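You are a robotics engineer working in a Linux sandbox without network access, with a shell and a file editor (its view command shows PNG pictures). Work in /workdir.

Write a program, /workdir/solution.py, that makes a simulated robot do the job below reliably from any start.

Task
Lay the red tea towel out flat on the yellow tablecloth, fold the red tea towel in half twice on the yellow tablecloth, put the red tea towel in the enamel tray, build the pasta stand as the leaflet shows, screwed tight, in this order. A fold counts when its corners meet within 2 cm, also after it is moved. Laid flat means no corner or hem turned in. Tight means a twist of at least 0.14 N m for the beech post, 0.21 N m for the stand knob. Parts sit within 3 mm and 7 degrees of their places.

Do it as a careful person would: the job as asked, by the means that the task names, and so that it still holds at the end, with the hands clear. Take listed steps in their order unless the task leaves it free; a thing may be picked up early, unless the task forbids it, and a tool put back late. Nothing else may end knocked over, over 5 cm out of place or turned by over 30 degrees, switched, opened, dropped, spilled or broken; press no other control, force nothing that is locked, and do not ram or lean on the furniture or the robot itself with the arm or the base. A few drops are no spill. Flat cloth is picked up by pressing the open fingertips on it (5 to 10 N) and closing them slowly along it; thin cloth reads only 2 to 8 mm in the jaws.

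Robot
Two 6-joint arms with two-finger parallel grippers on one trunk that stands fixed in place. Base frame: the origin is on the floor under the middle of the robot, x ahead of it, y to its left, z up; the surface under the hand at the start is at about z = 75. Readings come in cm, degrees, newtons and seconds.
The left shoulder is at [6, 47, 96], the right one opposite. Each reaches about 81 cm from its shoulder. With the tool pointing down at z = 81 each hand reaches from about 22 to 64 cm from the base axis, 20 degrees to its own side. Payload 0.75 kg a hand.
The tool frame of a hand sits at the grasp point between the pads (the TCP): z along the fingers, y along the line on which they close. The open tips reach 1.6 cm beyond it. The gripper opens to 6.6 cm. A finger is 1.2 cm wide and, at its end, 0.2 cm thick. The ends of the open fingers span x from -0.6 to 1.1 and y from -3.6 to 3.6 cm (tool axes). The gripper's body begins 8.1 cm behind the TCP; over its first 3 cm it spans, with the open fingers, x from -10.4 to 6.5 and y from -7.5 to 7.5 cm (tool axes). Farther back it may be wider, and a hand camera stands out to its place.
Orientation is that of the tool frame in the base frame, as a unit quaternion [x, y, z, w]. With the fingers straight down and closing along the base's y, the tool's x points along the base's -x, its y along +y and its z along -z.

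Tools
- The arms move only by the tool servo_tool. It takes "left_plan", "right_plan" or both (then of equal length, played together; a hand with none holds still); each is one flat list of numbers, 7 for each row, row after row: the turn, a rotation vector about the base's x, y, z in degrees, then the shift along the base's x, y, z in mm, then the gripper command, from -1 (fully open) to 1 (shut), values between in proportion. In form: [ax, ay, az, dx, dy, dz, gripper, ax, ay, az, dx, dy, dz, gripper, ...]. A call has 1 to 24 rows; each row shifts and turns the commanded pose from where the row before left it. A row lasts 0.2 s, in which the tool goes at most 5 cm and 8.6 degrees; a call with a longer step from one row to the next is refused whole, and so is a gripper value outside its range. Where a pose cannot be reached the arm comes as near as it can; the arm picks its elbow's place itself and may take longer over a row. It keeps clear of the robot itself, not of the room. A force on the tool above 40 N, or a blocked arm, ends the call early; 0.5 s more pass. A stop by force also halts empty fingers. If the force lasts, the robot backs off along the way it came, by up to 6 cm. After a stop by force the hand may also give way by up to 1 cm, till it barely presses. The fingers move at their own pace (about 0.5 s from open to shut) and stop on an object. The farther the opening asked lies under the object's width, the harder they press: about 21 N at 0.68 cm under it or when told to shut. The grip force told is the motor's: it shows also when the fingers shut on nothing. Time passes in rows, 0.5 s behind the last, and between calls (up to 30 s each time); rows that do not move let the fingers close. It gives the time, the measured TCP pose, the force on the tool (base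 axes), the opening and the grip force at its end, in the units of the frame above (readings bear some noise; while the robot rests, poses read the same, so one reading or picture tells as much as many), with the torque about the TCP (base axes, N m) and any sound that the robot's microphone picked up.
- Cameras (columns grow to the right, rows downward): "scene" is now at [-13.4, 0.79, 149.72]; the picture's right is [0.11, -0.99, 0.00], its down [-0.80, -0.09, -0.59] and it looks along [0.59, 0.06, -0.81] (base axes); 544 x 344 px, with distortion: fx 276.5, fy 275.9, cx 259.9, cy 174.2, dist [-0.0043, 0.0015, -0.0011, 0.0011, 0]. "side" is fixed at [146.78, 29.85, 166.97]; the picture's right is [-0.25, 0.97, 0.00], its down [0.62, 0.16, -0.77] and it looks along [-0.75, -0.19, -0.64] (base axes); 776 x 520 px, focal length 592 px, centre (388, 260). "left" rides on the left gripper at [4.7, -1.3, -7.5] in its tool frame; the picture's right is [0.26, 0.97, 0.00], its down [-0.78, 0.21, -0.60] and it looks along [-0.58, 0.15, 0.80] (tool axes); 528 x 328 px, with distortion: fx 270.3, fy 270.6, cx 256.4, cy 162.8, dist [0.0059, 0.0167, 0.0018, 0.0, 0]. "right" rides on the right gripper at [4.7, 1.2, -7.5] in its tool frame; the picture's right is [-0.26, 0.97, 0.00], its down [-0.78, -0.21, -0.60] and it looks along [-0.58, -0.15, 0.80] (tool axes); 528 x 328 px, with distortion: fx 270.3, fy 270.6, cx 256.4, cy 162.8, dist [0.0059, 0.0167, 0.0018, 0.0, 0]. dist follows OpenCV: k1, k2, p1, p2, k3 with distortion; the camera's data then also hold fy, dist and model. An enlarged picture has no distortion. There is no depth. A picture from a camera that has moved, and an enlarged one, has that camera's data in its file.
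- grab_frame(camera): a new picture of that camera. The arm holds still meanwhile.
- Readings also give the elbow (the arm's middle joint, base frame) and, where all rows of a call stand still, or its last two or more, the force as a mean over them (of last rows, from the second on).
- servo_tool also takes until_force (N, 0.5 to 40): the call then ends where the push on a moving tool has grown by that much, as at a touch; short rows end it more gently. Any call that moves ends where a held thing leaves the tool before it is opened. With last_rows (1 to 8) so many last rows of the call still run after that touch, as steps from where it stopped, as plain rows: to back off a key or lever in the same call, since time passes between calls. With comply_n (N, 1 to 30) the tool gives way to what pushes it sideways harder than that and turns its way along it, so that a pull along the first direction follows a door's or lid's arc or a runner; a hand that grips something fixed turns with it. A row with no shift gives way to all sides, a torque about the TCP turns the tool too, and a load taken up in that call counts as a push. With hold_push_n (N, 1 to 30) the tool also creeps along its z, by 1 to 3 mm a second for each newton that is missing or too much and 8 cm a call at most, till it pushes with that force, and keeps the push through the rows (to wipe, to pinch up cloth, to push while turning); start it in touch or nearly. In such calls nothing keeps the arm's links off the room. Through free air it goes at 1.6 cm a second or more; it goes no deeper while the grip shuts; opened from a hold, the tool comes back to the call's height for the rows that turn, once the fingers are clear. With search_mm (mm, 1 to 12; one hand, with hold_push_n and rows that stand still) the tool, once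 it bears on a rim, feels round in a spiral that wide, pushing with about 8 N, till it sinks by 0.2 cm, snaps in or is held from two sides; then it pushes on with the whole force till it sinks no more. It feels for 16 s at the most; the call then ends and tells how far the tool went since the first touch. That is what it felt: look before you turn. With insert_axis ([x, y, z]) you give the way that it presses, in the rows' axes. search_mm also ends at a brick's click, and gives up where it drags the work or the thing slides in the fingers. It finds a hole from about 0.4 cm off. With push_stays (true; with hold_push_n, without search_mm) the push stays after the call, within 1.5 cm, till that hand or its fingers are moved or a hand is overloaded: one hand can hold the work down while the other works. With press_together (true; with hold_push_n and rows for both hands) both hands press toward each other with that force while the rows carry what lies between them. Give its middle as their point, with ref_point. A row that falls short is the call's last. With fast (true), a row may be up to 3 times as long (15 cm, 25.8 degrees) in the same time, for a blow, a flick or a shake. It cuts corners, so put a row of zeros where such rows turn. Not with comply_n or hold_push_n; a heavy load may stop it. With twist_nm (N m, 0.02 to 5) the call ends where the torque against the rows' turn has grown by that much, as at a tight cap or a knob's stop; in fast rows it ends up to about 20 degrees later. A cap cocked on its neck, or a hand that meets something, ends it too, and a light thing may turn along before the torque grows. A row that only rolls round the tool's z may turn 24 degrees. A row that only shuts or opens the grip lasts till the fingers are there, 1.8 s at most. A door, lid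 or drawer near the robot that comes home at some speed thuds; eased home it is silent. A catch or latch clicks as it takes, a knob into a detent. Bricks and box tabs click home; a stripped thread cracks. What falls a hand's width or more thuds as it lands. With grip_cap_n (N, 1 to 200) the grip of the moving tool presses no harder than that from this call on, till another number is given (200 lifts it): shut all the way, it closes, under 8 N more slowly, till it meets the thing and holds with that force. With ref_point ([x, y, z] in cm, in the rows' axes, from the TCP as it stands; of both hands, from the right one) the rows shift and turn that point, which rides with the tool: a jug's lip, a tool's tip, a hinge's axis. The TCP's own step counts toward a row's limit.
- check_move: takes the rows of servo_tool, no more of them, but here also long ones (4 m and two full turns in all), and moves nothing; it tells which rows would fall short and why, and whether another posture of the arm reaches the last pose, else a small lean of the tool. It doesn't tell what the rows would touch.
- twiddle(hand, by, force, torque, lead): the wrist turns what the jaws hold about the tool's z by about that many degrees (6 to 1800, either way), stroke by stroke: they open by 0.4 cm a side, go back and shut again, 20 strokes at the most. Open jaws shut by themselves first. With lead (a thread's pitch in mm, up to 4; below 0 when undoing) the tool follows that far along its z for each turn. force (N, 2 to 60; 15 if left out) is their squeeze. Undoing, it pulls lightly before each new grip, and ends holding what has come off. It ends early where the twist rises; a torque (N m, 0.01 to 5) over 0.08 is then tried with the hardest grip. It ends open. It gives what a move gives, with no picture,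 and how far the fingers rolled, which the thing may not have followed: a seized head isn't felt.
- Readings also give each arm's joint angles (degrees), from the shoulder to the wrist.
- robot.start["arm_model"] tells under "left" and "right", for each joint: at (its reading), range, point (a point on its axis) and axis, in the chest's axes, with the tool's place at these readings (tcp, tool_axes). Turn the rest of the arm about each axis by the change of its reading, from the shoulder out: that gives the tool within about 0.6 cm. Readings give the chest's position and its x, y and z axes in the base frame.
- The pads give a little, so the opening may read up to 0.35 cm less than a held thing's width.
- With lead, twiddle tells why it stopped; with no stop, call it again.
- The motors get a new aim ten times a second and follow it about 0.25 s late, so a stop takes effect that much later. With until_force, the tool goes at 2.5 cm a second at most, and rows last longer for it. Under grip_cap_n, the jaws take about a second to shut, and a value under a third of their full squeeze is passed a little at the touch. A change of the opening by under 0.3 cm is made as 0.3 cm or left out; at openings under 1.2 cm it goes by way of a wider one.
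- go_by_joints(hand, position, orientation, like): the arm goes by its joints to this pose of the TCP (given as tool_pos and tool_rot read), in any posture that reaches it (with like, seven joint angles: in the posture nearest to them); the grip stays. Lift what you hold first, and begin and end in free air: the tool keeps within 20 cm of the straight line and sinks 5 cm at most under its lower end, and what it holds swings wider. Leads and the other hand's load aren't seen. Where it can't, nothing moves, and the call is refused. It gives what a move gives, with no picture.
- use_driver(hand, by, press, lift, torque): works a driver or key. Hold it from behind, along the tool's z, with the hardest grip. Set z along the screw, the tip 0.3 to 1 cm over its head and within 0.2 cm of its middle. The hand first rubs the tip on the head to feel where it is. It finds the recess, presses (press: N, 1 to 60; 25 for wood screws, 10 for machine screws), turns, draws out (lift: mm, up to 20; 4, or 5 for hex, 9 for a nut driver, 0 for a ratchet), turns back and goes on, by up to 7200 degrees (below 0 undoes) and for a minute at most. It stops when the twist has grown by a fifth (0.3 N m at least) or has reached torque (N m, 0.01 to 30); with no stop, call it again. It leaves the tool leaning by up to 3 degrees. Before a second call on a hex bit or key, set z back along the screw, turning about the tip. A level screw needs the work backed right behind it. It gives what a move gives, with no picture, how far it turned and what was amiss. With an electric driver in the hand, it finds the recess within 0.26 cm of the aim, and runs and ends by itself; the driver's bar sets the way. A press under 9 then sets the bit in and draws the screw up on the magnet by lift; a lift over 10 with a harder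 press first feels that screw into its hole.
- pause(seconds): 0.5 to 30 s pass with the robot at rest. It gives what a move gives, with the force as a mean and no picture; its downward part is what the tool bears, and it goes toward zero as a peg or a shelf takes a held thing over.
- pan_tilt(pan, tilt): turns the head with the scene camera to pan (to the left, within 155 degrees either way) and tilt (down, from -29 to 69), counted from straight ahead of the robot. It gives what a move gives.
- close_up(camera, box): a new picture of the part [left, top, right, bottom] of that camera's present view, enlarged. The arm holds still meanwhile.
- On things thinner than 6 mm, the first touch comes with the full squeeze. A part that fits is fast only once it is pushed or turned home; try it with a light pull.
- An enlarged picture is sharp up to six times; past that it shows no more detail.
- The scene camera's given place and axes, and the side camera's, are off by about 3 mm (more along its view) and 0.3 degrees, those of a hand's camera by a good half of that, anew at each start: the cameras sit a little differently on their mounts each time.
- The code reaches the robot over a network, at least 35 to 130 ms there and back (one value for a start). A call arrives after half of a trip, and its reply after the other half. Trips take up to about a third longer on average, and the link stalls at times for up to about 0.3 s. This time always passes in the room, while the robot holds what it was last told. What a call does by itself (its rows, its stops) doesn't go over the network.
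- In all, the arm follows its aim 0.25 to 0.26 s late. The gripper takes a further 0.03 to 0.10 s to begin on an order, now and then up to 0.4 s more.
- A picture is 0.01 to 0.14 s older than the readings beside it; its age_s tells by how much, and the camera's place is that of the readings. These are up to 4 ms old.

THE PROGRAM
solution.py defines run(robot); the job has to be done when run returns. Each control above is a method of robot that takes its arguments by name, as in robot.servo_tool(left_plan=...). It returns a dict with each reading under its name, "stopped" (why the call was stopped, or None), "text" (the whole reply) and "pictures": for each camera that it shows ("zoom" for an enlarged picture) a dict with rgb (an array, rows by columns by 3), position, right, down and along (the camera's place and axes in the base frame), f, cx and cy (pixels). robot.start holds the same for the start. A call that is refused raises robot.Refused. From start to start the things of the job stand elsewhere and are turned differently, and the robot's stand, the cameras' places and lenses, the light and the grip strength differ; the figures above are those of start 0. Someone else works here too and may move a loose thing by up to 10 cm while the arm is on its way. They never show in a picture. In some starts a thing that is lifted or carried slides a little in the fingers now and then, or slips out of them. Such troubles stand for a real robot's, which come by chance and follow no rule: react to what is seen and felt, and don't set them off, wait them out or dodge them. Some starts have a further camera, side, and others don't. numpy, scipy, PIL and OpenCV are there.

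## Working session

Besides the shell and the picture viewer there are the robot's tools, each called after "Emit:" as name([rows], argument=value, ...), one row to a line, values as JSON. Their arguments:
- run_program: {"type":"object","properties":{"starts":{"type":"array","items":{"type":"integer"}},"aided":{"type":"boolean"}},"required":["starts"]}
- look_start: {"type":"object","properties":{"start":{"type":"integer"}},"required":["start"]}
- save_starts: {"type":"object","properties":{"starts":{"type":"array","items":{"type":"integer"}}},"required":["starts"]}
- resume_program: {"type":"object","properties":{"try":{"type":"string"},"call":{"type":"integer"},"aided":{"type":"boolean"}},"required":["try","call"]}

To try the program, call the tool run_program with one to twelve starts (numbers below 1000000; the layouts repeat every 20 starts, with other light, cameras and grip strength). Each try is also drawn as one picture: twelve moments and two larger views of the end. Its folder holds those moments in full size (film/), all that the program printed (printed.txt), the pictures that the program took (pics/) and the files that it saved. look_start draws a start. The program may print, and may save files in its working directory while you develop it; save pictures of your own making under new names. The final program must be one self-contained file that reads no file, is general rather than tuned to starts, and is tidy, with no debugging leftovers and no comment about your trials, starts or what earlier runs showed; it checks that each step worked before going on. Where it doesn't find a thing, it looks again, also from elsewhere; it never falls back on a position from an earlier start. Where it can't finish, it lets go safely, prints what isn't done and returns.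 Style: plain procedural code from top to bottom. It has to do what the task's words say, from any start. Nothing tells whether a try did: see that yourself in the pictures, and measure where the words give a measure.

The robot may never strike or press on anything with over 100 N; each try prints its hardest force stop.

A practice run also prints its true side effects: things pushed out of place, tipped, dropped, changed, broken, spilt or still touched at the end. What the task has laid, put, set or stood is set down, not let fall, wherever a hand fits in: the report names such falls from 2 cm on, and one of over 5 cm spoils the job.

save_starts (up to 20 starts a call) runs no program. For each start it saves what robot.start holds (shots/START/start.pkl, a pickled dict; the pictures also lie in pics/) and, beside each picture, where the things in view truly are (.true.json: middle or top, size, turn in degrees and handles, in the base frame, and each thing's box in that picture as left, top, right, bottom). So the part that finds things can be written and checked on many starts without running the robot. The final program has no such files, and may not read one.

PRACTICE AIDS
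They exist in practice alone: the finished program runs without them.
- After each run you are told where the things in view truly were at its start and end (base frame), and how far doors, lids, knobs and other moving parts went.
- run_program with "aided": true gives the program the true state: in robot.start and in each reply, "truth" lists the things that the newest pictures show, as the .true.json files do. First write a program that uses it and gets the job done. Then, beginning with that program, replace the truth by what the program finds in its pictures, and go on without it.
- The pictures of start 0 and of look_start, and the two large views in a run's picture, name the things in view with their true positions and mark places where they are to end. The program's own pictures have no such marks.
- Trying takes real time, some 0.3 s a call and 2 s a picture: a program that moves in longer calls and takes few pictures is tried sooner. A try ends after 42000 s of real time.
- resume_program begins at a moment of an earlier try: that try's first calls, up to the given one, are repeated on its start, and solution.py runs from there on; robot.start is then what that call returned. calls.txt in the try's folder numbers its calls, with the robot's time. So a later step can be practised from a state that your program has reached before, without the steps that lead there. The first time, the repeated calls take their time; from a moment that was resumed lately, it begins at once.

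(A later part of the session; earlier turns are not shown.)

```bash
cd /workdir && sed -n 1,420p src/towel.py
```

```text
# ---------------------------------------------------------------- handling the towel

FINGERTIP = vec(0.35, 0, TIP)
INSET = 1.6  # how far from its ends an edge is held
BITE = {1: 4.7, 2: 4.5}
LEAD = {1: 0.0, 2: 0.4}
SPARE = {1: vec(0.55, 1.15), 2: vec(0.15, 0.15)}
ASKEW = -6
DIAGONAL = 36.5  # the angle between the towel's length and its diagonal
PINNED = 5.2  # how far from its corners the folded towel is pressed to slide it
SQUEEZE = 10  # N; a harder grip snags the cloth


def fingertips(hand, point, height, yaw, tilt=None):
    """The tool pose with the fingertips at that height over point, closing across yaw; the fingers lean only as far as the reach asks.

    With a tilt, the hand is tipped away from the robot by that, or by as much as keeps it clear of the robot.
    """
    point = at_height(point, TABLE + height)
    out = bearing(point - shoulder(hand))
    toward = out + wrap(yaw - out, 180) * (height < 1 or tilt is not None)
    least = 3 * max(height - 38, 0) - 3 * max(21 - apart(point, shoulder(hand)), 0) * (1 < height < 15 and tilt is None)
    tipped = LEVEL if tilt is None else rot((0, np.clip(6 * (26.3 - point[0]), tilt, 32), 0))
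    for lean in range(32 if hand == "right" and height < 1 else int(least), 84, 2):
        R = tipped @ rot(lean * heading(toward - 90)) @ tool(yaw)
        if norm(point - R @ (FINGERTIP + 20 * UP) - shoulder(hand)) < REACH - np.clip(1.7 - height / 12, 1, 1.5):
            break
    return point - R @ FINGERTIP, R


def tips(hand):
    p, R = pose(hand)
    return p + R @ FINGERTIP


def yaw_of(hand):
    return bearing(pose(hand)[1][:, 1]) - 90


def on_table(x, y):
    """A place on the tablecloth, counted from the table's edge and from the board with the stand's parts."""
    return vec(S["edge"] + x, S["board"] + y, TABLE)


def approach(goals, opening):
    """Brings the hands to a little above their poses, and makes sure that the towel still lies as last seen."""
    travel({hand: (p - 0.7 * at_height(R[:, 2], 0) + 4 * UP, R) for hand, (p, R) in goals.items()}, TABLE + 8, opening=opening)
    need(not vacated(S["towel"]), "the towel has been moved")


def descend(goals):
    """Lowers the fingertips to their poses 0.7 cm over the towel; leaning fingers slide forward as they press, and stay back by that."""
    reach({hand: (p - 0.7 * at_height(R[:, 2], 0), R) for hand, (p, R) in goals.items()}, 0.4, 2.0)


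def hover(goals):
    approach(goals, 0)
    descend(goals)


def bear(plans, push, **options):
    """Plays rows, {hand: rows}, while the fingertips keep up a push on the cloth."""
    stopped = call("servo_tool", **{hand + "_plan": rows for hand, rows in plans.items()}, hold_push_n=push, insert_axis=[0, 0, -1], **options)["stopped"]
    hs('bear')
    for hand in plans:
        pushed(hand, -UP)
    return not stopped


def press(slopes, push):
    """Presses the open fingertips on the cloth, and turns each hand till its closing line has its slope, {hand: degrees}."""
    for k in range(4):
        lines = {hand: pose(hand)[1][:, 1] for hand in slopes}
        turns = {hand: turn_onto(y, unit(at_height(y, 0)) + np.radians(slopes[hand]) * UP) for hand, y in lines.items()}
        if k and all(norm(rotvec(turns[hand])) < 0.4 and S["force"][hand][2] > 0.7 * push for hand in slopes):
            break
        bear({hand: row((ORIGIN, LEVEL), (ORIGIN, turn), S["grip"][hand], 8 / max(norm(rotvec(turn)), 8)) + still([S["grip"][hand]] * (2 if k else 4))
              for hand, turn in turns.items()}, push, push_stays=True)


def close_along(drifts, push, gentle, lead):
    """Shuts the pressed fingers slowly, if gentle with less force; each hand goes along by its drift for each cm that they shut."""
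    for _ in range(3):
        start = max(S["opening"][hand] for hand in drifts)
        openings = [start, *np.arange(start - 0.55, 1.2, -0.55), 0]
        plans = {hand: [row((ORIGIN, LEVEL), ((a - max(b, 0.6) + 2 * lead * (a == start)) * drift, LEVEL), max(b, 1.25 * gentle))
                        for a, b in zip(openings, openings[1:])] for hand, drift in drifts.items()}
        if bear({hand: sum(rows, []) + [0.0] * 6 + rows[-1][6:] for hand, rows in plans.items()}, push):
            break
    if gentle:
        bear({hand: still([0] * 3) for hand in drifts}, 1.5, grip_cap_n=SQUEEZE)
    S["grip"].update(dict.fromkeys(drifts, 0))


def unjam(hands, most=0.45):
    """Cloth that stands crosswise keeps the jaws from gripping; it falls in line when they open a little and shut again."""
    for _ in range(2):
        jammed = [hand for hand in hands if S["opening"][hand] > most + angle(pose(hand)[1][:, 2], -UP) / 120]
        if jammed:
            bear({hand: still([2.2, 0]) for hand in jammed}, 5)


def closing_along(way, point, hand):
    """The yaw at which a hand's jaws close along a way at that point."""
    return bearing(way) + (90 if angle(way, heading(bearing(point - shoulder(hand)) - 60)) < 130 else -90)


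def cloth_at(m, point):
    """The map of the towel round point; against the white tray only its red checks tell."""
    return m["checks" if point[2] > TABLE else "towel"]


def edge_off(hand, point, inward):
    """How much farther inward than point the hand's own camera shows the towel's edge."""
    shown = places(np.argwhere(cloth_at(table_map(look(hand), point[2] + 0.2), point))) - point
    along = (shown @ inward)[(abs(shown @ np.cross(UP, inward)) < 0.8) & (abs(shown @ inward) < 2.5)]
    off = np.percentile(along, 3) - 0.15 if len(along) > 25 else 0.0
    log('edge off', hand, off, len(along))
    return off * (abs(off) < 1.6)


def gather(edges, layers=1, gentle=True, bite=5.4, lead=0.0, exact=False):
    """Takes the cloth by its edge, {hand: (point, the way inward)}: one finger pins it that far in, and the other sweeps the edge up to that."""
    goals, slopes, gap = {}, {}, min(OPEN - bite, 1.3)
    for hand, (point, inward) in edges.items():
        goals[hand] = fingertips(hand, point + (bite - gap) / 2 * inward, 0.7, closing_along(inward, point, max(edges)))
        slopes[hand] = max(0.8 * layers - 0.3, 0) * np.sign(goals[hand][1][:, 1] @ inward)
    approach(goals, bite + gap)
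    descend({hand: (p + (exact and edge_off(hand, *edges[hand])) * edges[hand][1], R) for hand, (p, R) in goals.items()})
    press(slopes, 7)
    hs("pressed"); peek(layers == 2)
    close_along({hand: inward / 2 for hand, (_, inward) in edges.items()}, 7, gentle, lead)
    if min(S["opening"][hand] for hand in edges) < 0.15:
        let_go(*edges)
        raise Failed("a hand did not get hold of the towel")


def rub(points, yaw, tilt=None):
    """Takes the pressed fingertips to their points, {hand: point}."""
    goals = {hand: fingertips(hand, point, 0.7, yaw, tilt) for hand, point in points.items()}
    follow(lines({hand: [(p + (tips(hand)[2] - TABLE - 0.7) * UP, R)] for hand, (p, R) in goals.items()}, 0.9),
           rest=0, hold_push_n=4, insert_axis=[0, 0, -1], push_stays=True)
    for hand in points:
        pushed(hand, -UP)


def stroke(path, turn=0.0, within=0.7):
    """The left hand presses its shut fingertips on the towel and slides it along the path, turning with it."""
    yaws = bearing(path[0] - shoulder("left")) + turn * np.linspace(-0.5, 0.5, len(path))
    hover({"left": fingertips("left", path[0], 0.7, yaws[0])})
    bear({"left": still([0] * 5)}, 4, push_stays=True)
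    for point, yaw in [*zip(path[1:], yaws[1:]), (path[-1], yaws[-1])]:
        if apart(point, tips("left")) > within:
            rub({"left": point}, yaw)
            hs('stroked')
    rise(["left"], TABLE + 5, rest=0)


def let_go(*hands, width=5.0):
    S["grip"].update(dict.fromkeys(hands, width))
    call("servo_tool", **{hand + "_plan": still([width]) for hand in hands}, grip_cap_n=200)


def aside(*hands):
    """Takes hands just out of the scene camera's view of the towel."""
    spots = dict(left=(vec(25, 13, -3), tool(25)), right=(vec(20, 35, -3), tool(70)))
    goals = {hand: (shoulder(hand) + p, R) for hand, (p, R) in spots.items() if hand in hands and norm(shoulder(hand) + p - pose(hand)[0]) > 3}
    if goals:
        travel(goals, TABLE + 9, 4.7)


def let_down():
    """Sets down on the table what the hands may still hold of the towel, and takes them aside."""
    heights = {hand: tips(hand)[2] - TABLE for hand in HANDS if S["grip"][hand] == 0 and S["opening"][hand] > 0.08}
    if max(heights.values(), default=0) > 4.5:
        aside(*(hand for hand in HANDS if hand not in heights))
        by = (on_table(8, 11) - tips(max(heights))) * (max(heights.values()) > 12)
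        carry({hand: [fingertips(hand, tips(hand) + by, h, yaw_of(hand)) for h in (height, 3)] for hand, height in heights.items()}, 3)
    if heights:
        let_go(*heights)
    aside(*HANDS)


def see_table():
    return look("scene", box_corners((20, 68), (4, 62), (TABLE,)))


def vacated(outline):
    """Whether bare tablecloth now shows within the outline of a thing."""
    bare = table_map(see_table(), outline[0, 2])["bare"]
    within = cv2.erode(filled(cells(outline), bare).astype(np.uint8), disc(0.6))
    log('vacated', within[bare].sum() * CELL ** 2)
    return within[bare].sum() * CELL ** 2 > 12


def towel_in(pic):
    """The towel's outline, its corners counter-clockwise from the near right one, and how much is missing of their tips."""
    m = table_map(pic)
    outline = S["towel"] = places(largest(m["towel"]))
    need(len(outline) > 100, "the towel is not to be seen")
    corners = places(four_corners(cells(outline)))
    corners, cut = sharp_corners(outline, np.roll(corners, -np.argmin(corners[:, 0] + corners[:, 1]), 0))
    tw('seen', corners)
    return dict(map=m, outline=outline, corners=corners, cut=cut)


def see_towel():
    let_down()
    return towel_in(see_table())


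def see_tray():
    let_down()
    tray = tray_in(see_table())
    if not tray:
        park()
        tray = tray_in(look("scene", box_corners((20, 75), (25, 76), (TABLE,))))
    log('tray', tray)
    need(tray, "the tray is not to be seen")
    return tray


def area_in(outline):
    return cv2.contourArea(outline[:, :2].astype(np.float32))


def same_place(tray, other, within):
    return apart(tray[0], other[0]) < within and abs(wrap(tray[1] - other[1], 180)) < 5 * within


def move_tray(goal):
    """Slides the tray by its wall to the goal, turning it where it is farthest from the board, and notes where it first stood."""
    tray = see_tray()
    if not same_place(tray, goal, 2):
        middle, yaw = min(tray, goal, key=lambda at: at[0][1])
        clear = vec(middle[0], 0.3 * middle[1] + 0.7 * max(tray[0][1], goal[0][1]), TABLE), yaw
        steps = zip(*([*np.linspace(a, b, 5), *np.linspace(b, c, 5)[1:]] for a, b, c in zip(tray, clear, goal)))
        (p, R), *path = [(at_height(middle + heading(yaw + 90) * TRAY[1] / 2, TABLE + RIM + 0.3), tool(yaw)) for middle, yaw in steps]
        travel({"left": (p + 4 * UP, R)}, TABLE + 10, opening=3.4)
        need(not vacated(rectangle(tray[0] + RIM * UP, tray[1], TRAY)), "the tray has been moved")
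        reach({"left": (p, R)}, step=1.5)
        S.setdefault("home", tray)
        grip("left", 0)
        carry({"left": path}, 1.2)
        let_go("left", width=3)
        need(same_place(see_tray(), goal, 2), "the tray did not come along")


def both(steps, step=2.5, exact=False, tilt=None, **options):
    """Both hands carry the towel; each step gives the places of the right and the left fingertips."""
    paths = {hand: [fingertips(hand, pair[k], pair[k][2] - TABLE, bearing(pair[1] - pair[0]) + S["twist"][hand], tilt) for pair in steps]
             for k, hand in enumerate(("right", "left"))}
    need(carry(paths, step, **options), "the towel slipped from a hand")
    for _ in range(2 * exact):
        hs('  exact?')
        paths = {hand: path[-1:] for hand, path in paths.items() if norm(pose(hand)[0] - path[-1][0]) > 0.4}
        need(not paths or carry(paths, 1.0), "the towel slipped from a hand")


def both_tips():
    return np.array([tips("right"), tips("left")])


def raised(pair, x, height):
    """Two places on the table, moved ahead by x and lifted to height; either may differ between the two."""
    return np.c_[pair[:, 0] + x, pair[:, 1], np.zeros(2) + TABLE + height]


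def take_edge(towel, inset):
    """Both hands gather the near edge and lift it; the left end may be rolled in, and is taken that far from its side."""
    corners = towel["corners"]
    v = unit(corners[3] - corners[0])
    u = np.cross(v, UP)
    ahead, beside = (towel["outline"] - corners[0]) @ u, (towel["outline"] - corners[0]) @ v
    right = corners[0] + (INSET + beside[(abs(ahead - 5.4) < 1) & (beside < 4)].max(initial=0)) * v
    gather(dict(right=(right, u), left=(corners[3] - inset * v, u)))
    unjam(HANDS)
    hs('pinched')
    S["twist"] = {hand: wrap(yaw_of(hand) - bearing(tips("left") - tips("right"))) for hand in HANDS}
    held, back = both_tips(), min(both_tips()[:, 0].min() - S["edge"] - 0.5, 7)
    both([raised(held, -0.5, 1.5)], 1.2, rest=0)
    both([raised(held, -back / 2, 4.5), raised(held, -back, 6)], 1.2, True)


def level_pair(x, y, span):
    return np.array([on_table(x, y), on_table(x, y + span)])


def spread(most):
    """Moves the left hand away from the right one till both feel the pull of the edge between them; returns the span at which it is just taut."""
    way, felt, pull = unit(at_height(tips("left") - tips("right"), 0)), [], np.zeros(2)
    while apart(tips("left"), tips("right")) < most and (pull < (2, 1.2)).any():
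        need(not shift("left", 1.0 * way)["stopped"] and min(S["opening"].values()) > 0.08, "the towel slipped from a hand")
        felt.append(vec(S["force"]["right"] @ way, -S["force"]["left"] @ way))
        pull = felt[-1] - np.median(felt[:-1] or felt, 0)
        hs('spread')
    return apart(tips("left"), tips("right")) - max(pull.min(), 0) / 8 + 0.1


# ---------------------------------------------------------------- laying flat and folding

FLING = ((10, 0.8, 37.5), (20, 1.6, 37.5), (25, 2, 37.2), (25, 2, 34.5), (22, 2, 27), (18, 2, 20), (13, 2, 14), (9, 2, 9), (5, 1.5, 5.5), (1.5, 1.5, 4), (-2, 1.5, 3.8))
TURN = ((27.4, 28), (33.5, 25.3), (37.3, 21), (37.5, 16))


def is_flat(towel):
    short = np.tile(TOWEL, 2) - sides_of(towel["corners"])
    log('flat?', short, towel["cut"], area_in(towel["outline"]) / np.prod(TOWEL))
    return towel["cut"].max() < 1.3 and short.max() < 2.2 and area_in(towel["outline"]) > 0.9 * np.prod(TOWEL)


def lies_along(towel):
    """Whether the towel lies at about its full length, with a short edge toward the robot."""
    corners = towel["corners"]
    return (sides_of(corners) > (29.5, 0, 25, 11)).all() and abs(bearing(corners[1] - corners[0])) < 45


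def tip_of(towel, way):
    """The point of the towel that lies farthest that way, and the way inward from it."""
    outline = towel["outline"]
    tip = outline[np.argmax(outline @ way)]
    return tip, unit(outline[abs(np.linalg.norm(outline - tip, axis=1) - 5) < 1].mean(0) - tip)


def draw_out(by):
    """Lifts the towel by what the left hand holds and lays it down trailing, that far off its usual place; returns the tip that hung lowest."""
    held, yaw, start = tips("left"), yaw_of("left"), on_table(-1, 1) + by
    up = [(held, 3, yaw), (0.8 * held + 0.2 * start, 25, yaw), (0.4 * held + 0.6 * start, 46, 90), (start, 46, 90)]
    for way in (up, [(start + run * heading(24), 46 - 0.9 * run, 100) for run in (23, 47)]):
        need(carry({"left": [fingertips("left", *at) for at in way]}, rest=4), "the towel slipped from the hand")
    hs('rope'); tw('rope')
    return tip_of(towel_in(see_table()), heading(205))


def take_diagonal(towel):
    """Gets two opposite corners out of a heap, or by its top layer out of a packet: what hangs lowest is a corner, and from a corner the opposite one."""
    (tip, inward), by, goal = tip_of(towel, heading(145)), ORIGIN, on_table(4, 2.5)
    if area_in(towel["outline"]) < 0.35 * np.prod(TOWEL):
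        gather(dict(left=(tip + 4 * inward, inward)), 0, bite=3.2)
    else:
        gather(dict(left=(tip, inward)), bite=4.2)
    for k in range(6):
        tip, inward = draw_out(by)
        log('ROPE', apart(tip, tips("left")), tip - goal)
        if apart(tip, tips("left")) < 35 + 4 * (S["opening"]["left"] > 0.45):
            gather(dict(left=tip_of(see_towel(), heading(205 + 25 * (-1) ** k))), bite=3.6)
            by = ORIGIN
        elif apart(tip, goal) > 3:
            by = by + goal - tip
        else:
            return gather(dict(right=(tip, heading(np.clip(bearing(inward), -10, 12)))))
    raise Failed("no corner of the towel came free")


def take_corners(towel):
    """Draws the towel up over the table's edge by its diagonal, which lays out its other corners, and takes the one next to the right hand's."""
    take_diagonal(towel)
    hs('pinched')
    S["twist"] = dict.fromkeys(HANDS, 0)
    ways = dict(right=((tips("right"), 4), (on_table(6, 4), 26), (on_table(4.5, 2.5), 31)), left=((on_table(41, 14), 8), (on_table(36, 20), 26), (on_table(24, 34), 31)))
    need(carry({hand: [fingertips(hand, *at, 95) for at in way] for hand, way in ways.items()}), "the towel slipped from a hand")
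    both([raised(level_pair(4.5, 2.5, 39), 0, 31)], rest=5)
    sv('diag')
    both([raised(level_pair(4.5, 2.5, span), x, height) for span, x, height in ((39, -6.5, 31), (39, -6.5, 21), (39, 0, 13), (39, 9, 9), (33, 17, 6))], 1.8)
    let_go("left")
    aside("left")
    gather(dict(left=tip_of(towel_in(see_table()), heading(215))), bite=3.6)
    hs('pinched')
    need(carry({"left": [fingertips("left", tips("left") + vec(4, 3, 0), 8, 100)]}), "the towel slipped from the hand")


def fling_out():
    """Hangs the towel by the edge that the hands hold and swings it out onto the tablecloth, so that this edge falls over the table's."""
    pair = level_pair(3.7, 3, min(apart(*both_tips()) - 0.5, 19))
    both([raised(pair, 8, 14), raised(pair, 8, 28), raised(pair, 0, 37.5)], 3.5)
    pair[1] = pair[0] + vec(-1, spread(TOWEL[1] - 3.5), 0)
    both([raised(pair, 0, 37.5)], 1.5)
    call("pause", seconds=1.0)
    hs('hang'); tw('hang', None, 0)
    both([raised(pair + vec(0, y, 0), x, height) for x, y, height in FLING], 14.5, fast=True)
    let_go(*HANDS)
    attempt(draw_up, TOWEL[0])


def draw_on(corners, by):
    """Draws the towel away from the robot by the middle of its far edge."""
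    start = corners[1:3].mean(0) - 1.5 * np.cross(unit(corners[2] - corners[1]), UP)
    stroke([start, start + np.clip(by, 2, 12) * heading(0)])


def draw_up(length):
    """Draws the towel's near edge up over the table's edge, which turns out hems and corners."""
    corners = see_towel()["corners"]
    draw_on(corners, S["edge"] + 2.5 + length * unit(corners[2] - corners[1])[1] - corners[1:3, 0].min())


def inside_corner(corners, k):
    return corners[k] + 2 * (unit(corners[k - 1] - corners[k]) + unit(corners[k - 3] - corners[k]))


def bring_near():
    """Slides the towel till both hands can take its near edge, and returns what is seen of it then."""
    goal = on_table(3.2, 2.6)
    for _ in range(5):
        towel = see_towel()
        corners = towel["corners"]
        if corners[::3, 0].min() < goal[0] - 1.9:
            draw_on(corners, goal[0] + 1 - corners[::3, 0].min())
        elif apart(corners[0], shoulder("right")) > apart(goal, shoulder("right")) + 1.5 or corners[0, 1] < goal[1] - 1.6:
            leading = 3 * (bearing(goal - corners[0]) % 360 < 150)
            stroke(inside_corner(corners, leading) + np.array([ORIGIN, goal - corners[0]]), -np.clip(bearing(corners[1] - corners[0]), -35, 35))
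        else:
            return towel
    raise Failed("the towel is not where both hands reach it")


def lay_flat():
    """Shakes the towel out by its near edge; if that is not free, or four such shakes have not helped, by two corners."""
```

```bash
cd /workdir && sed -n 420,830p src/towel.py
```

```text
    """Shakes the towel out by its near edge; if that is not free, or four such shakes have not helped, by two corners."""
    towel = see_towel()
    if not (lies_along(towel) and is_flat(towel)):
        S["shakes"] = (S.get("shakes", 0) + 1) % 5 * lies_along(towel)
        if S["shakes"]:
            take_edge(bring_near(), 4.2 if S["shakes"] == 3 else 2.2)
        else:
            take_corners(towel)
        fling_out()
        towel = see_towel()
        if not lies_along(towel) and (towel["corners"][2] - towel["corners"][1])[1] > TOWEL[1] - 3:  # a corner that lies folded far in falls out over the edge
            push_out(TOWEL[0])
            draw_up(TOWEL[0] - 9)
            draw_up(TOWEL[0])
            towel = see_towel()
        for k in np.flatnonzero((abs(towel["cut"] - 1.4) < 0.6) & lies_along(towel)):
            pat(towel["corners"][k], unit(inside_corner(towel["corners"], k) - towel["corners"][k]))
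            towel = see_towel()
        need(lies_along(towel) and is_flat(towel), "the towel does not lie flat")
    S["shakes"], S["stripes"] = 0, {fold: stripes_along(towel, fold) for fold in (1, 2)}
    checkpoint('flat')


def slide(corners, goal, turn):
    """Strokes the towel till its far right corner is at goal; the fingers press where that also turns it by about that much."""
    middle, best = corners.mean(0), (np.inf, None)
    inner = np.array([inside_corner(corners, k) for k in range(4)])
    for start in np.linspace(np.linspace(inner[0], inner[1], 17), np.linspace(inner[3], inner[2], 17), 25).reshape(-1, 3):
        end, arm = goal + rot(turn * UP) @ (start - corners[1]), start - middle
        off = np.radians(wrap(bearing(end - start) - bearing(arm)))
        turned = off - 2 * np.arctan(np.tan(off / 2) * np.exp(-norm(end - start) * norm(arm) / (norm(arm) ** 2 + (0.29 * apart(*corners[::2])) ** 2)))
        ahead = ((corners - start) @ unit(end - start)).max()
        cost = abs(np.degrees(turned) - turn) + 0.7 * max(ahead - 12, 0) + 0.05 * ahead + max(apart(start, shoulder("left")) - 55, 0)
        if end[0] > S["edge"] + 2.2 and cost < best[0]:
            best = cost, [start, end]
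    log("slide", turn, best[0], *np.ravel(best[1] or [])[[0, 1, 3, 4]])
    need(best[1], "the towel cannot be slid into place")
    stroke(best[1], np.clip(turn, -35, 35))


def push_out(length):
    """Slides the towel out over the table's edge, a little askew, till the right hand reaches its far edge; returns what is seen of it then."""
    for k in range(8):
        towel = see_towel()
        corners = towel["corners"]
        yaw = bearing(corners[2] - corners[1]) - 90
        centre = shoulder("right") + 2.3 * heading(yaw) + 11 * heading(yaw + 90)
        goal = on_table(0, 0.9)
        goal[0] = min(centre[0] + np.sqrt(max((REACH - 2.3) ** 2 - (goal[1] - centre[1]) ** 2, 0)), S["edge"] + 0.7 * length)
        lying = (goal[0] - S["edge"] + (corners[2, 0] - corners[1, 0]) / 2) / heading(yaw)[0]
        log('out', yaw, goal, lying / length, apart(corners[1], centre))
        if abs(yaw + 3) > 9 or corners[1, 0] > goal[0] + (17 if lying > (0.465 - 0.008 * k) * length else 5):
            slide(corners, on_table(np.clip(corners[1, 0] - S["edge"] - 11, 0.78 * length, length + 2), 0.9), ASKEW - yaw)
        elif corners[1, 0] > goal[0] + 5:
            slide(corners, goal - vec(0.3, 0.3, 0), np.clip(ASKEW - yaw, -4, 0))
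        elif apart(corners[1], centre) > REACH - 1.3 or corners[1, 1] < S["board"] - 0.7:
            stroke(inside_corner(corners, 1) + np.outer((0, apart(goal, corners[1]) + 0.5), unit(goal - corners[1])))
        else:
            return towel
    raise Failed("the towel is not where both hands reach it")


def sides_at(towel, back):
    """Where the towel's right and left side are, that far from its far edge."""
    corners, outline = towel["corners"], towel["outline"]
    v = unit(corners[2] - corners[1])
    across = outline[abs((outline - corners[1]) @ np.cross(UP, v) - back) < 1]
    right = (across - corners[1:3].mean(0)) @ v < 0
    need(right.any() and not right.all(), "the towel's sides are not to be seen")
    return np.array([across[right].mean(0), across[~right].mean(0)])


def take_far_edge(towel, length, layers):
    """Both hands gather the far edge at its ends and draw the near end up onto the table by it; returns the span between them."""
    corners = towel["corners"]
    v = unit(corners[2] - corners[1])
    inward = np.cross(UP, v)
    pair = corners[1] + np.outer((sides_at(towel, 3) - corners[1]) @ v + vec(INSET, -2 * INSET), v)
    pair = np.array([edge_at(towel["outline"], point, inward) - 0.1 * inward for point in pair])
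    log('planned', pair[:, :2].ravel())
    gather(dict(right=(pair[0], inward), left=(pair[1], inward)), layers, False, BITE[layers], LEAD[layers], exact=True)
    hs('shut'); peek(layers == 2)
    if layers == 1:
        unjam(HANDS)
    else:
        unjam(["left"], 0.95)
        follow(lines({hand: [(pose(hand)[0] + 0.5 * UP, pose(hand)[1])] for hand in HANDS}, 0.13))
        hs('bear'); peek(True)
    hs('pinched'); tw('pinched'); log('lean', angle(pose('right')[1][:, 2], -UP))
    S["twist"] = dict.fromkeys(HANDS, 0)
    span = min(apart(*pair), (tips("left") - tips("right")) @ v + 0.3)
    pair = level_pair(0, INSET + 1.2, span)
    both([raised(both_tips(), 0.5, 1.5), raised(both_tips(), 2, 5), raised(pair, 0.85 * length - 1.8, 0.2 * length + 5.4)], 1.2, True)
    both([raised(pair, length / 2 + 6, 0.32 * length)], 1.2)
    S['span'] = span; checkpoint('drawn%d' % layers)
    return span


def near_corners():
    """The corners of the end that trails from the hands."""
    outline = towel_in(see_table())["outline"]
    return np.array([outline[outline @ way < (outline @ way).min() + 0.15].mean(0) - 0.2 * way for way in (heading(40), heading(-45))])


def lower_half(pair):
    """How far the towel's near edge and its crease lie ahead of two places, or None."""
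    m, v = table_map(see_table()), unit(pair[1] - pair[0])
    u, beside = np.cross(v, UP), np.arange(-2, apart(*pair) + 3, 0.3)
    found = []
    for ahead, beyond in ((np.arange(4, -7, -0.1), ~m["towel"]), (np.arange(8, 25, 0.1), m["bare"])):
        grid = cells(pair[0] + beside[:, None, None] * v + ahead[:, None] * u)[..., ::-1]
        towel, beyond = (sample(mask.astype(np.float32), grid) > 0.5 for mask in (m["towel"], beyond))
        rows, steps = np.nonzero(towel[:, :-18] & towel[:, 10:-8] & ~towel[:, 11:-7] & beyond[:, 14:-4] & beyond[:, 18:])
        if len(rows) < 12:
            return None
        line = least_squares(lambda c: np.polyval(c, beside[rows]) - ahead[steps + 10], (0, 0), loss="soft_l1", f_scale=0.2).x
        found.append(np.polyval(line, (0, apart(*pair))))
    return found


def swing(pair, length, radii, tilt):
    """Carries the held edge down an arc about the middle of the towel, whose near edge is at pair."""
    u = np.cross(unit(pair[1] - pair[0]), UP)
    arc = [(length / 2 - radii * heading(a)[0], np.maximum((radii - 0.8) * heading(a)[1], 1.6)) for a in (85, 62, 40, 20, 0)]
    both([raised(pair + np.outer(along, u), 0, height) for along, height in arc], 1.2, True, tilt)


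def swing_over(span, length, aside_by, tilt, spare, beyond=0.0):
    """Lays the held edge over the end that trails from it, anew with a wider or narrower swing till the crease is at half the length.

    A folded right side looks short enough while its crease still lies flat; one more swing, wider there by beyond, rolls that up.
    """
    near = near_corners()
    hs('drawn'); tw('drawn'); errs('drawn'); log('near', near[:, :2].ravel(), 'span', span)
    v = unit(near[1] - near[0])
    pair, u = near[1] - np.outer(2 * INSET + aside_by + vec(span, 0), v), np.cross(v, UP)
    radii, drawn, excess = length / 2 - 6.4 + 0.4 * spare, both_tips(), np.zeros(2)
    for _ in range(8):
        if excess.min() < -0.6:
            both([drawn], 1.2)
        swing(pair, length, radii, tilt)
        edge, crease = lower_half(pair) or (np.zeros(2), length / 2 - spare)
        pair = pair + np.outer(edge, u)
        excess = crease + spare - edge - length / 2
        log('SWING', radii, 'edge', edge, 'excess', excess, 'along', (both_tips() - pair) @ u)
        excess = 0.85 * excess + 0.15 * excess[::-1]
        wider = np.clip(length / 2 - (both_tips() - pair) @ u + np.minimum(excess, np.maximum(0.6, excess - 0.6)), length / 2 - 7.5, length / 2 - 2)
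        even = abs(excess) < (0.55, 0.5)
        radii = np.where(even, radii, wider)
        if even.all():
            break
    if beyond and excess[0] > -0.2:
        swing(pair, length, vec(wider[0] + beyond, radii[1] - 0.1), tilt)
    hs('low'); tw('low')
    let_go(*HANDS, width=3.2)


def brush_off():
    """Takes the open hands away toward the robot, which tips over what stands up between their fingers."""
    carry({hand: [fingertips(hand, tips(hand) - back * heading(0), height, yaw_of(hand), 9) for back, height in ((0.5, 2.8), (4.5, 3.8))] for hand in HANDS}, 1.2, rest=0)


def turn_out_hem(back):
    """The edge that was held lies rolled up; it unrolls when both hands slide the folded towel out over the table's edge and back."""
    for _ in range(4):
        towel = see_towel()
        errs('released'); checkpoint('released')
        corners, sides = towel["corners"], sides_at(towel, 3.5)
        pair = sides + np.outer((2.3, -0.13 * apart(*sides)), unit(sides[1] - sides[0]))
        if apart(pair[0], shoulder("right")) < REACH + 10.8:
            break
        stroke(inside_corner(corners, 0) + np.array([ORIGIN, on_table(0.8, 1.2) - corners[0]]))
    hover({hand: fingertips(hand, point, 0.7, 90) for hand, point in zip(("right", "left"), pair)})
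    bear({hand: still([0] * 5) for hand in HANDS}, 4, push_stays=True)
    errs('pressed')
    while posture("right", *fingertips("right", on_table(back + 0.5, 3.8), 0.4, 90, 0)) is None and back > 10:
        back -= 0.5
    for x in (1.3, back):
        rub(dict(zip(("right", "left"), level_pair(x, 3.8, apart(*pair) + 0.7))), 90, 0)
        hs('slid'); tw('slid')
    rise(HANDS, TABLE + 5, rest=0)


def measured(*size, within=2.5):
    """The corners of the towel, which has to have that length and width; it is drawn up first if it hangs over the table's edge."""
    corners = see_towel()["corners"]
    if corners[::3, 0].min() < S["edge"] + 0.3 and sides_of(corners)[::2].min() < size[0] - 2:
        draw_up(size[0])
        corners = see_towel()["corners"]
    log('sides', sides_of(corners)); errs('now')
    need(abs(sides_of(corners) - np.tile(size, 2)).max() < within, "the towel does not lie evenly")
    return corners


def fold_once():
    """Lays the towel's far half over its near one."""
    length, width = TOWEL
    measured(length, width)
    swing_over(take_far_edge(push_out(length), length, 1) - 0.4, length, 0.3, -20, SPARE[1])


def fold_again():
    """Folds the doubled towel in half; the outer layer has the longer way round the crease."""
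    length, width = TOWEL[1], TOWEL[0] / 2
    measured(length, width, within=3)
    swing_over(take_far_edge(push_out(length), length, 2), length, 0.0, 9, SPARE[2], 0.65)
    brush_off()


def turn_round():
    """Drags the once folded towel round by the left end of its crease, till its right side faces the robot."""
    corners = measured(TOWEL[0] / 2, TOWEL[1], within=4.5)
    stroke([inside_corner(corners, 2), *(on_table(*at) for at in TURN)], -60)


def pat(corner, inward):
    """Wipes open and presses down a corner that a grip has left curled up."""
    yaw, top = bearing(corner - shoulder("left")), corner[2] - TABLE
    travel({"left": fingertips("left", corner + 4.5 * inward, top + 3, yaw, 0)}, TABLE + 8, opening=0, rest=0)
    for way in (((4.5, 0.7), (2.5, 0.3)), ((2.3, 1.0), (1.4, 0.3))):
        carry({"left": [fingertips("left", corner + at * inward, top + height, yaw, 0) for at, height in way]}, 1.0, 0)
        bear({"left": still([0] * 3)}, 3)
        hs('pat')
    rise(["left"], TABLE + 5, rest=0)
    errs('PATTED')


def from_above(point, yaw):
    """A picture of the left hand's camera from straight over point, looking on toward yaw."""
    R = tool(yaw, -22)
    travel({"left": (drawn_in("left", point + 30 * UP - R @ S["mount"]["left"]["eye"], R, 2), R)}, TABLE + 8, opening=OPEN, rest=3)
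    return look("left")


def see_layers(corner, inward, beside, fold):
    """Looks at a corner of the folded towel; returns the corner, how far the top layer ends short of it, and how much more than half the length lies under that."""
    half, yaw = TOWEL[fold - 1] / 2, closing_along(inward, corner, "left")
    m = table_map(from_above(corner + 2 * beside + (half - 5) * inward - 7 * heading(yaw), yaw), corner[2] + 0.3)
    outline = places(largest(cloth_at(m, corner)), corner[2])
    edge = edge_at(outline, edge_at(outline, corner + 3.5 * inward, beside) + 3 * beside, inward)
    over = apart(edge, edge_at(outline, edge, -inward)) - half
    least = max(over - 0.5, -0.6)
    short = (np.angle(stripes_at(m, edge, inward, 4.2) / S["stripes"][fold]) / (2 * np.pi) * STRIPE - least) % STRIPE + least
    return edge - 3 * beside, short, over


def jog(edge, way, short):
    """One finger pins what shows beyond the top layer at that point of the edge, and the other draws the top layer up to it."""
    inset, wide, slope = max(0.42, short - 1.6), 5.0, 5
    by = min(short - inset + 0.7, 2.3)
    R = rot(slope * np.cross(way, UP)) @ tool(closing_along(way, edge, "left"))
    p = edge + (inset + wide / 2 + 0.15) * way - R @ FINGERTIP
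    travel({"left": (p - 1.5 * way + 4.5 * UP, R)}, TABLE + 8, opening=wide)
    p = p + edge_off("left", edge, way) * way
    for height in (2.5, 0.6):
        reach({"left": (p + height * UP, R)}, 0.3, 1.5)
    hs('down')
    press({"left": slope * np.sign(R[:, 1] @ way)}, 6)
    hs('pressed'); peek(True)
    S["grip"]["left"] = wide - by
    bear({"left": sum((row((ORIGIN, LEVEL), (-by / 8 * way, LEVEL), wide - by * k / 4) for k in range(1, 5)), [])}, 6)
    peek(True)
    shift("left", 2.5 * UP + 0.6 * way, rest=0)


def even_up(k, crease, fold, floor=0.0):
    """Makes the layers meet at the towel's corner k, which lies across that fold from the corner crease; tells whether they do."""
    corners = see_towel()["corners"] + floor * UP
    beside = unit(corners[crease - 2] - corners[k])
    inward = np.cross(beside, UP) * np.sign(np.cross(beside, UP) @ (corners[crease] - corners[k]))
    corner, short, over = see_layers(corners[k], inward, beside, fold)
    for _ in range(2):
        if short > 1.15 - 0.25 * fold and not floor:
            jog(corner + 4 * beside, unit(inward - 0.4 * (fold - 1) * beside), short)
            errs('JOGGED')
        pat(corner + 0.4 * inward + 0.4 * fold * UP, unit(inward + beside))
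        corner, short, over = see_layers(corner, inward, beside, fold)
        if short < 0.9 + 2 * floor:
            break
    return short < 1.3 + 2 * floor + S["leeway"] and over < 0.7 + S["leeway"] / 2


def see_packet():
    """The corners of the twice folded towel."""
    towel = see_towel()
    size = np.sort(cv2.minAreaRect(towel["outline"][:, :2].astype(np.float32))[1])
    log('packet', size); errs('now')
    need(abs(size - np.sort(TOWEL) / 2 - 0.5).max() < 3, "the towel is not folded evenly")
    return towel["corners"]


def slide_to_side():
    """Slides the folded towel to the table's left side till its four corners stand out over it; returns where to take them, and how it is turned."""
    for _ in range(4):
        m = table_map(from_above(on_table(-2, 48.5) + 6 * UP, 20), TABLE)
        side = S.setdefault("side", step_in(m, m["tints"][1], 1, (on_table(3, 55), (S["edge"] + 18, AREA[1][1] - 1, TABLE))))
        x, y, _ = places(np.dstack(np.indices(m["towel"].shape))).transpose(2, 0, 1)
        within = (x > S["edge"] + 1) & (y < side - 1.5)
        if (m["towel"] & within).sum() * CELL ** 2 < 150:
            m = see_towel()["map"]
        outline = largest(m["towel"] & within)
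        need(len(outline) > 100, "the towel is not to be seen")
        S["towel"], (tip, yaw) = places(outline), open_corner(m, filled(outline, within))
        start, end = tip - PINNED * heading(yaw + DIAGONAL), vec(S["edge"] + 8.8, side - 1.4, TABLE)
        log('overhang', side, 'tip', tip, 'yaw', yaw, end - start); tw('seen')
        if start[1] > end[1] - 2.5:
            return vec(tip[0] + 0.8, side + 0.7, TABLE - 0.1), yaw
        stroke(np.linspace(start, end, 3), np.clip(68 - yaw, -apart(start, end), apart(start, end)), 1.5)
    raise Failed("the towel's corners do not stand out over the table's side")


def take_stack(point):
    """The left hand takes the four corners by their faces, one finger under them, and lifts the towel till it hangs from them."""
    for yaw in range(20, 70, 2):
        R = rot(-75 * heading(yaw)) @ tool(yaw)
        if posture("left", point + vec(0, 1.2, -1.2) - R @ FINGERTIP, R) is not None:
            break
    rolled, before = R @ rot(-14 * UP), vec(-6, 1.5, 0)
    travel({"left": (point + before - rolled @ FINGERTIP, rolled)}, TABLE + 16, opening=OPEN)
    log('yaw', yaw); hs('before'); peek(True); tw('before')
    reach({"left": (point - rolled @ FINGERTIP, rolled)}, 0.3, 1.2)
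    hs('round'); peek(True); tw('round')
    grip("left", 0, grip_cap_n=SQUEEZE)
    if grip("left", 0) < 0.15:
        let_go("left", width=OPEN)
        shift("left", before)
        raise Failed("the hand did not get hold of the towel's corners")
    hs('clamped'); peek(True); errs('CLAMPED')
    path = [(point + vec(0, -back, up), rot(dip * heading(10)) @ R) for back, up, dip in ((0, 3, 10), (2, 9, 48), (7, 25, 48))]
    need(carry({"left": [(p - R @ FINGERTIP, R) for p, R in path]}, 1.5), "the towel slipped from the hand")
    hs('hangs'); errs('HANGS'); tw('hangs')


def lay_in_tray():
    """Lifts the folded towel by its corners and lays it down trailing along the tray's diagonal."""
    tray = see_tray()
    point, turned = slide_to_side()
    take_stack(point)
    middle, yaw = tray_in(see_table()) or tray
    log('tray', middle, yaw)
    held, R, back = tips("left"), pose("left")[1], -heading(yaw + DIAGONAL)
    start, end = at_height(middle + 13.5 * back, held[2]), middle - 7.2 * back + (0.8 + angle(R[:, 2], -UP) / 20) * UP
    R = rot(min(yaw - turned - 2, 42) * UP) @ R
    for way in ([start], [at_height(start, TABLE + 21.5), (start + end) / 2 - 1.5 * UP], [end]):
        need(carry({"left": [(p - R @ FINGERTIP, R) for p in way]}, 1.2, rest=3), "the towel slipped from the hand")
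        hs('carried'); errs('CARRIED'); tw('carried')
    let_go("left", width=2.4)
    shift("left", -5 * R[:, 2], step=1.0)
    sz('in', middle, 13); errs('IN'); tw('in')


def in_tray():
    middle, yaw = see_tray()
    outline = places(largest(table_map(see_table(), TABLE + 1)["checks"]))
    log('in tray', abs((outline - middle) @ rot(yaw * UP)).max(0))
    return len(outline) and (abs((outline - middle) @ rot(yaw * UP))[:, :2] < vec(*TRAY) / 2 + 1.8).all()


def fold_and_stow():
    """Slides the tray aside to make room for the towel's steps, and back after them."""
    S["leeway"] = S.get("leeway", -0.1) + 0.1
    attempt(move_tray, (on_table(31.5, TOWEL[1] + 10.5 + TRAY[0] / 2), 90))
    attempt(lay_flat, tries=10)
    attempt(fold_once)
    attempt(turn_out_hem, 14.5)
    checkpoint('fold1')
    attempt(turn_round)
    checkpoint('turned')
    need(attempt(even_up, 3, 0, 1) and attempt(even_up, 2, 1, 1), "the corners do not meet after the first fold")
    checkpoint('even1')
    attempt(fold_again)
    attempt(turn_out_hem, 16.5)
    checkpoint('fold2')
    see_packet()
    need(attempt(even_up, 3, 2, 2), "the corners do not meet after the second fold")
    checkpoint('even2')
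    attempt(lay_in_tray)
    checkpoint('in')
    need(in_tray(), "the towel is not in the tray")
    attempt(move_tray, S["home"])
    need(attempt(even_up, 2, 1, 2, 0.4) and in_tray(), "the corners do not meet in the tray")


def make_room():
    """Finds the free part of the tablecloth; if the right hand could not work there, pushes the board with the stand's parts a little aside."""
    see_towel()
    S["edge"], S["board"] = free_area(table_map(see_table(), TABLE))
    log('edge', S["edge"], S["board"])
    first, goal = S["board"], max(S["board"] - 3.9, shoulder("right")[1] + 59)
    for _ in range(3 * (first > goal + 1.5)):
        if S["board"] > goal + 0.7:
            stroke([on_table(22, 2.2), on_table(22, goal - S["board"] + 0.4)])
            let_down()
            S["board"] = free_area(table_map(see_table(), TABLE))[1]
            log('board', S["board"])
    if S["board"] != first:
        survey()


def tidy_towel():
    attempt(make_room)
    try:
        attempt(fold_and_stow, tries=6)
    finally:
        if "home" in S:
            attempt(move_tray, S["home"])
    checkpoint('towel'); errs('END')
```

```bash
cd /workdir && cat tmp/rg.py && python3 tmp/rg.py 155 156 157 2>&1 | cut -c1-200 | tail -50
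```

```text
import sys,glob,re,os,numpy as np
f=lambda s:np.array([float(x) for x in s.split()])
for run in sys.argv[1:]:
  for d in sorted(glob.glob(f'runs/{run}_*')):
    if not os.path.exists(d+'/log.txt'): continue
    t=open(d+'/log.txt').read().split('PASS')[0]
    def allm(seg,k): return [(float(m[0]),float(m[1]),f(m[2]),f(m[3]),f(m[4]),float(m[5])) for m in re.findall(r'OVERLAP %d short\s*(\S+) over\s*(\S+) in \[([^]]*)\] side \[([^]]*)\] z \[([^]]*)\] W(\S+)'%k,seg)]
    a=t.split('checkpoint in'); m2=allm(a[0],2)
    if not m2: continue
    segs=t.split('EVEN')
    m1=allm(t,1)
    if len(segs)>2: e=[allm(s,1)[-1] for s in segs[:2]]
    else: e=m1[:1]+m1[-1:]
    ex=[f(x) for x in re.findall(r'SWING.*excess \[([^]]*)\]',t.split('checkpoint fold1')[0])][-1]
    ex2=[f(x) for x in re.findall(r'SWING.*excess \[([^]]*)\]',t)][-1]
    def s(m): return 'c1 %4.1f %4.1f c2 %4.1f %4.1f D %4.1f G %4.1f z%4.1f W%3.1f'%(m[2][1]-m[2][0],m[3][1]-m[3][0],m[2][2]-m[2][0],m[3][2]-m[3][0],m[2][3]-m[2][2],m[3][2]-m[3][3],m[4][3]-m[4][0],m[5])
    m3=allm(a[1],2) if len(a)>1 else []
    print(d.split('start')[1],'%4.1f%5.1f'%tuple(ex),'b',*['%4.1f'%(x[2][0]-x[2][1]) for x in e],'lat',*['%4.1f'%(x[3][0]-x[3][1]) for x in e],'|',s(m2[0])[13:],'|',s(m3[0]) if m3 else '')
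200  0.0  0.3 b -0.2 -0.1 lat  0.5 -0.2 | c2 -0.6  0.9 D  2.3 G  2.0 z 0.1 W3.1 | 
201  0.2  0.0 b  0.0 -0.1 lat  0.5 -0.6 | c2 -1.7  0.8 D  1.4 G  1.2 z 1.4 W2.3 | c1  0.5  0.4 c2 -0.3  0.6 D  1.3 G  1.8 z 0.4 W2.3
202 -0.2  0.4 b  0.7 -0.6 lat -0.4  0.1 | c2 -0.5  0.6 D  1.2 G  1.0 z 0.9 W1.6 | c1  0.2  0.3 c2 -0.2  0.7 D  1.2 G  0.6 z 0.6 W1.4
203  0.4  0.4 b -0.5 -0.5 lat  0.2 -0.3 | c2 -0.3  0.5 D  1.0 G  1.5 z 1.5 W2.1 | c1  0.3  0.7 c2  0.3  0.3 D  0.3 G  1.6 z-0.1 W2.0
204 -1.0  0.6 b  0.4 -0.9 lat  0.1  0.2 | c2 -1.2  1.1 D  0.9 G  1.2 z 1.5 W1.8 | 
205 -0.2  0.3 b -0.3 -1.1 lat -0.4 -0.5 | c2 -1.0  1.9 D  0.9 G  1.5 z 1.2 W2.1 | 
206 -0.6  0.3 b -0.8 -0.7 lat  0.4 -0.4 | c2 -0.1  1.3 D  2.1 G  2.3 z 1.1 W3.2 | c1  0.6 -0.4 c2  0.1  1.4 D  0.1 G  1.8 z 2.2 W2.4
207 -1.3  0.6 b  3.1 -0.5 lat -1.8  1.5 | c2 -1.1 -4.1 D  3.8 G -0.1 z 0.2 W5.0 | c1 -5.9 -1.5 c2 -9.2 -1.6 D  1.7 G -0.8 z 0.2 W9.4
210  0.1  0.5 b -0.3 -1.0 lat  0.4 -0.5 | c2 -3.0  0.6 D  4.0 G  1.9 z 0.2 W4.4 | 
211  0.1  0.1 b -0.1 -0.1 lat  0.5  0.0 | c2 -1.7  0.6 D  0.6 G  1.1 z 0.5 W1.8 | c1  0.1  0.4 c2 -1.1  0.6 D  3.4 G  0.8 z 2.2 W4.1
240 -0.4  0.1 b  0.8 -0.2 lat  0.2 -0.2 | c2 -1.2  0.7 D  2.3 G  0.7 z 1.9 W3.2 | c1 -0.4  1.1 c2 -2.7  3.2 D 12.1 G -14.4 z-0.3 W20.0
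242 -0.1  0.3 b -0.1 -1.0 lat -0.1  0.0 | c2 -2.4  2.5 D  0.6 G  1.3 z 0.6 W3.5 | c1 -0.5  0.6 c2 -2.3  3.0 D  0.9 G  1.3 z-0.5 W3.8
243  0.0 -0.1 b  0.4 -0.8 lat -0.4  0.4 | c2 -1.3  0.8 D  2.2 G  1.7 z 1.0 W3.4 | c1  1.1 -0.5 c2 -0.4  1.1 D  0.6 G  2.0 z 0.0 W3.8
244 -0.4  0.3 b -0.2 -0.4 lat  0.3 -0.3 | c2 -0.5  0.3 D  1.9 G  1.0 z-0.2 W2.2 | c1  0.3 -2.3 c2 -12.9  0.1 D  2.2 G  2.3 z 1.2 W13.5
246 -0.5  0.2 b  0.7 -0.4 lat  0.1  0.2 | c2 -1.1  1.6 D  2.2 G  1.6 z 2.3 W3.0 | c1  0.4  0.5 c2 -1.2  1.9 D  1.6 G  1.2 z 1.5 W2.3
247  0.1  0.5 b -0.1 -0.4 lat  0.4  0.0 | c2 -1.1  1.0 D  1.1 G  1.0 z 1.0 W1.7 | c1  0.1  0.4 c2 -0.1  1.8 D  1.1 G  1.3 z 0.6 W2.3
248  0.1  0.2 b  0.5 -0.3 lat  0.5 -0.1 | c2 -2.8  1.5 D  3.8 G  2.0 z 1.7 W4.5 | c1  1.1 -0.1 c2 -1.1  2.0 D  1.6 G  2.8 z 0.6 W4.1
249 -0.3 -0.1 b  0.9 -0.2 lat -0.3  0.1 | c2 -0.7  0.4 D  1.7 G  0.7 z 1.4 W2.2 | c1  0.2  0.3 c2 -0.5  0.5 D  1.2 G  0.6 z 0.3 W1.4
251 -0.4  0.3 b -0.1 -0.7 lat  0.1  0.0 | c2 -0.9  1.4 D  1.2 G  1.2 z 1.3 W1.8 | c1  0.4  0.1 c2 -0.8  0.8 D  1.5 G  1.0 z 1.8 W2.1
258 -0.1  0.2 b  0.2 -0.9 lat  0.1 -0.1 | c2 -0.9  1.2 D  1.6 G  1.5 z 1.4 W2.3 | 
260 -0.6  0.6 b  0.9 -0.9 lat -0.2  0.2 | c2 -2.3  0.9 D  3.6 G  1.0 z 2.4 W4.1 | c1  0.6  0.1 c2 -1.4  1.8 D  2.2 G  1.6 z 1.9 W3.5
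261 -0.1  0.3 b  0.2 -1.1 lat -0.2  0.2 | c2 -0.8  1.1 D  0.4 G  1.0 z 1.1 W1.6 | c1  0.4  0.6 c2 -0.6  1.6 D  0.9 G  0.9 z 1.1 W1.8
262  0.1  0.3 b -0.3 -1.1 lat  0.1 -0.4 | c2 -0.4  1.2 D  1.7 G  2.0 z 1.1 W2.7 | c1  0.2  0.7 c2 -0.1  1.4 D  1.1 G  1.3 z 0.3 W1.7
264  0.1  0.3 b  0.1 -0.6 lat  0.0  0.2 | c2 -1.2  1.7 D  0.9 G  0.6 z 1.1 W2.4 | c1 -0.3  0.5 c2 -1.7  1.9 D  0.7 G  0.2 z 0.6 W2.6
265 -0.4  0.3 b  0.8 -0.4 lat -0.2  0.5 | c2 -1.9  2.5 D  3.0 G -0.8 z 0.5 W4.9 | 
272  0.0  0.4 b  0.6 -0.3 lat  0.1  0.1 | c2 -3.0  0.9 D  3.1 G  1.2 z 1.4 W4.2 | c1  0.9 -0.2 c2 -0.6  2.1 D  0.7 G  2.2 z 1.0 W4.2
273 -0.6  0.5 b  0.7 -0.4 lat -0.2  0.4 | c2 -1.4  3.4 D  5.2 G  3.7 z 0.4 W6.4 | c1 -3.1 -8.0 c2 -1.6 -2.3 D -2.8 G  8.0 z 0.0 W11.2
274  0.1  0.5 b -0.3 -1.1 lat -0.2 -0.1 | c2  0.1  0.8 D  1.7 G  1.4 z 0.3 W2.3 | c1 -0.2  0.4 c2 -0.4  0.8 D  1.2 G  1.2 z 0.8 W1.7
275  0.2  0.4 b -0.5 -0.3 lat  0.3 -0.2 | c2 -1.5  0.9 D 15.1 G -2.6 z 1.1 W15.4 | 
276  0.0  0.0 b  0.7 -0.7 lat -0.1  0.2 | c2 -1.5  0.8 D  0.8 G  0.8 z 1.2 W1.9 | c1  0.2  0.0 c2 -1.1  0.9 D  1.1 G  0.8 z 1.1 W1.6
277  0.1 -0.1 b  0.2 -0.5 lat  0.6 -0.3 | c2 -0.1  0.2 D  2.0 G  1.4 z 1.5 W2.8 | c1  0.0  0.4 c2  0.0 -0.2 D  0.6 G  1.0 z 1.4 W2.1
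279 -0.3  0.3 b  0.4 -0.5 lat  0.1 -0.1 | c2 -0.4  0.1 D  1.7 G  1.8 z 1.2 W2.5 | c1  0.1  0.4 c2 -0.3  0.4 D  1.3 G  1.2 z 0.9 W1.9
```

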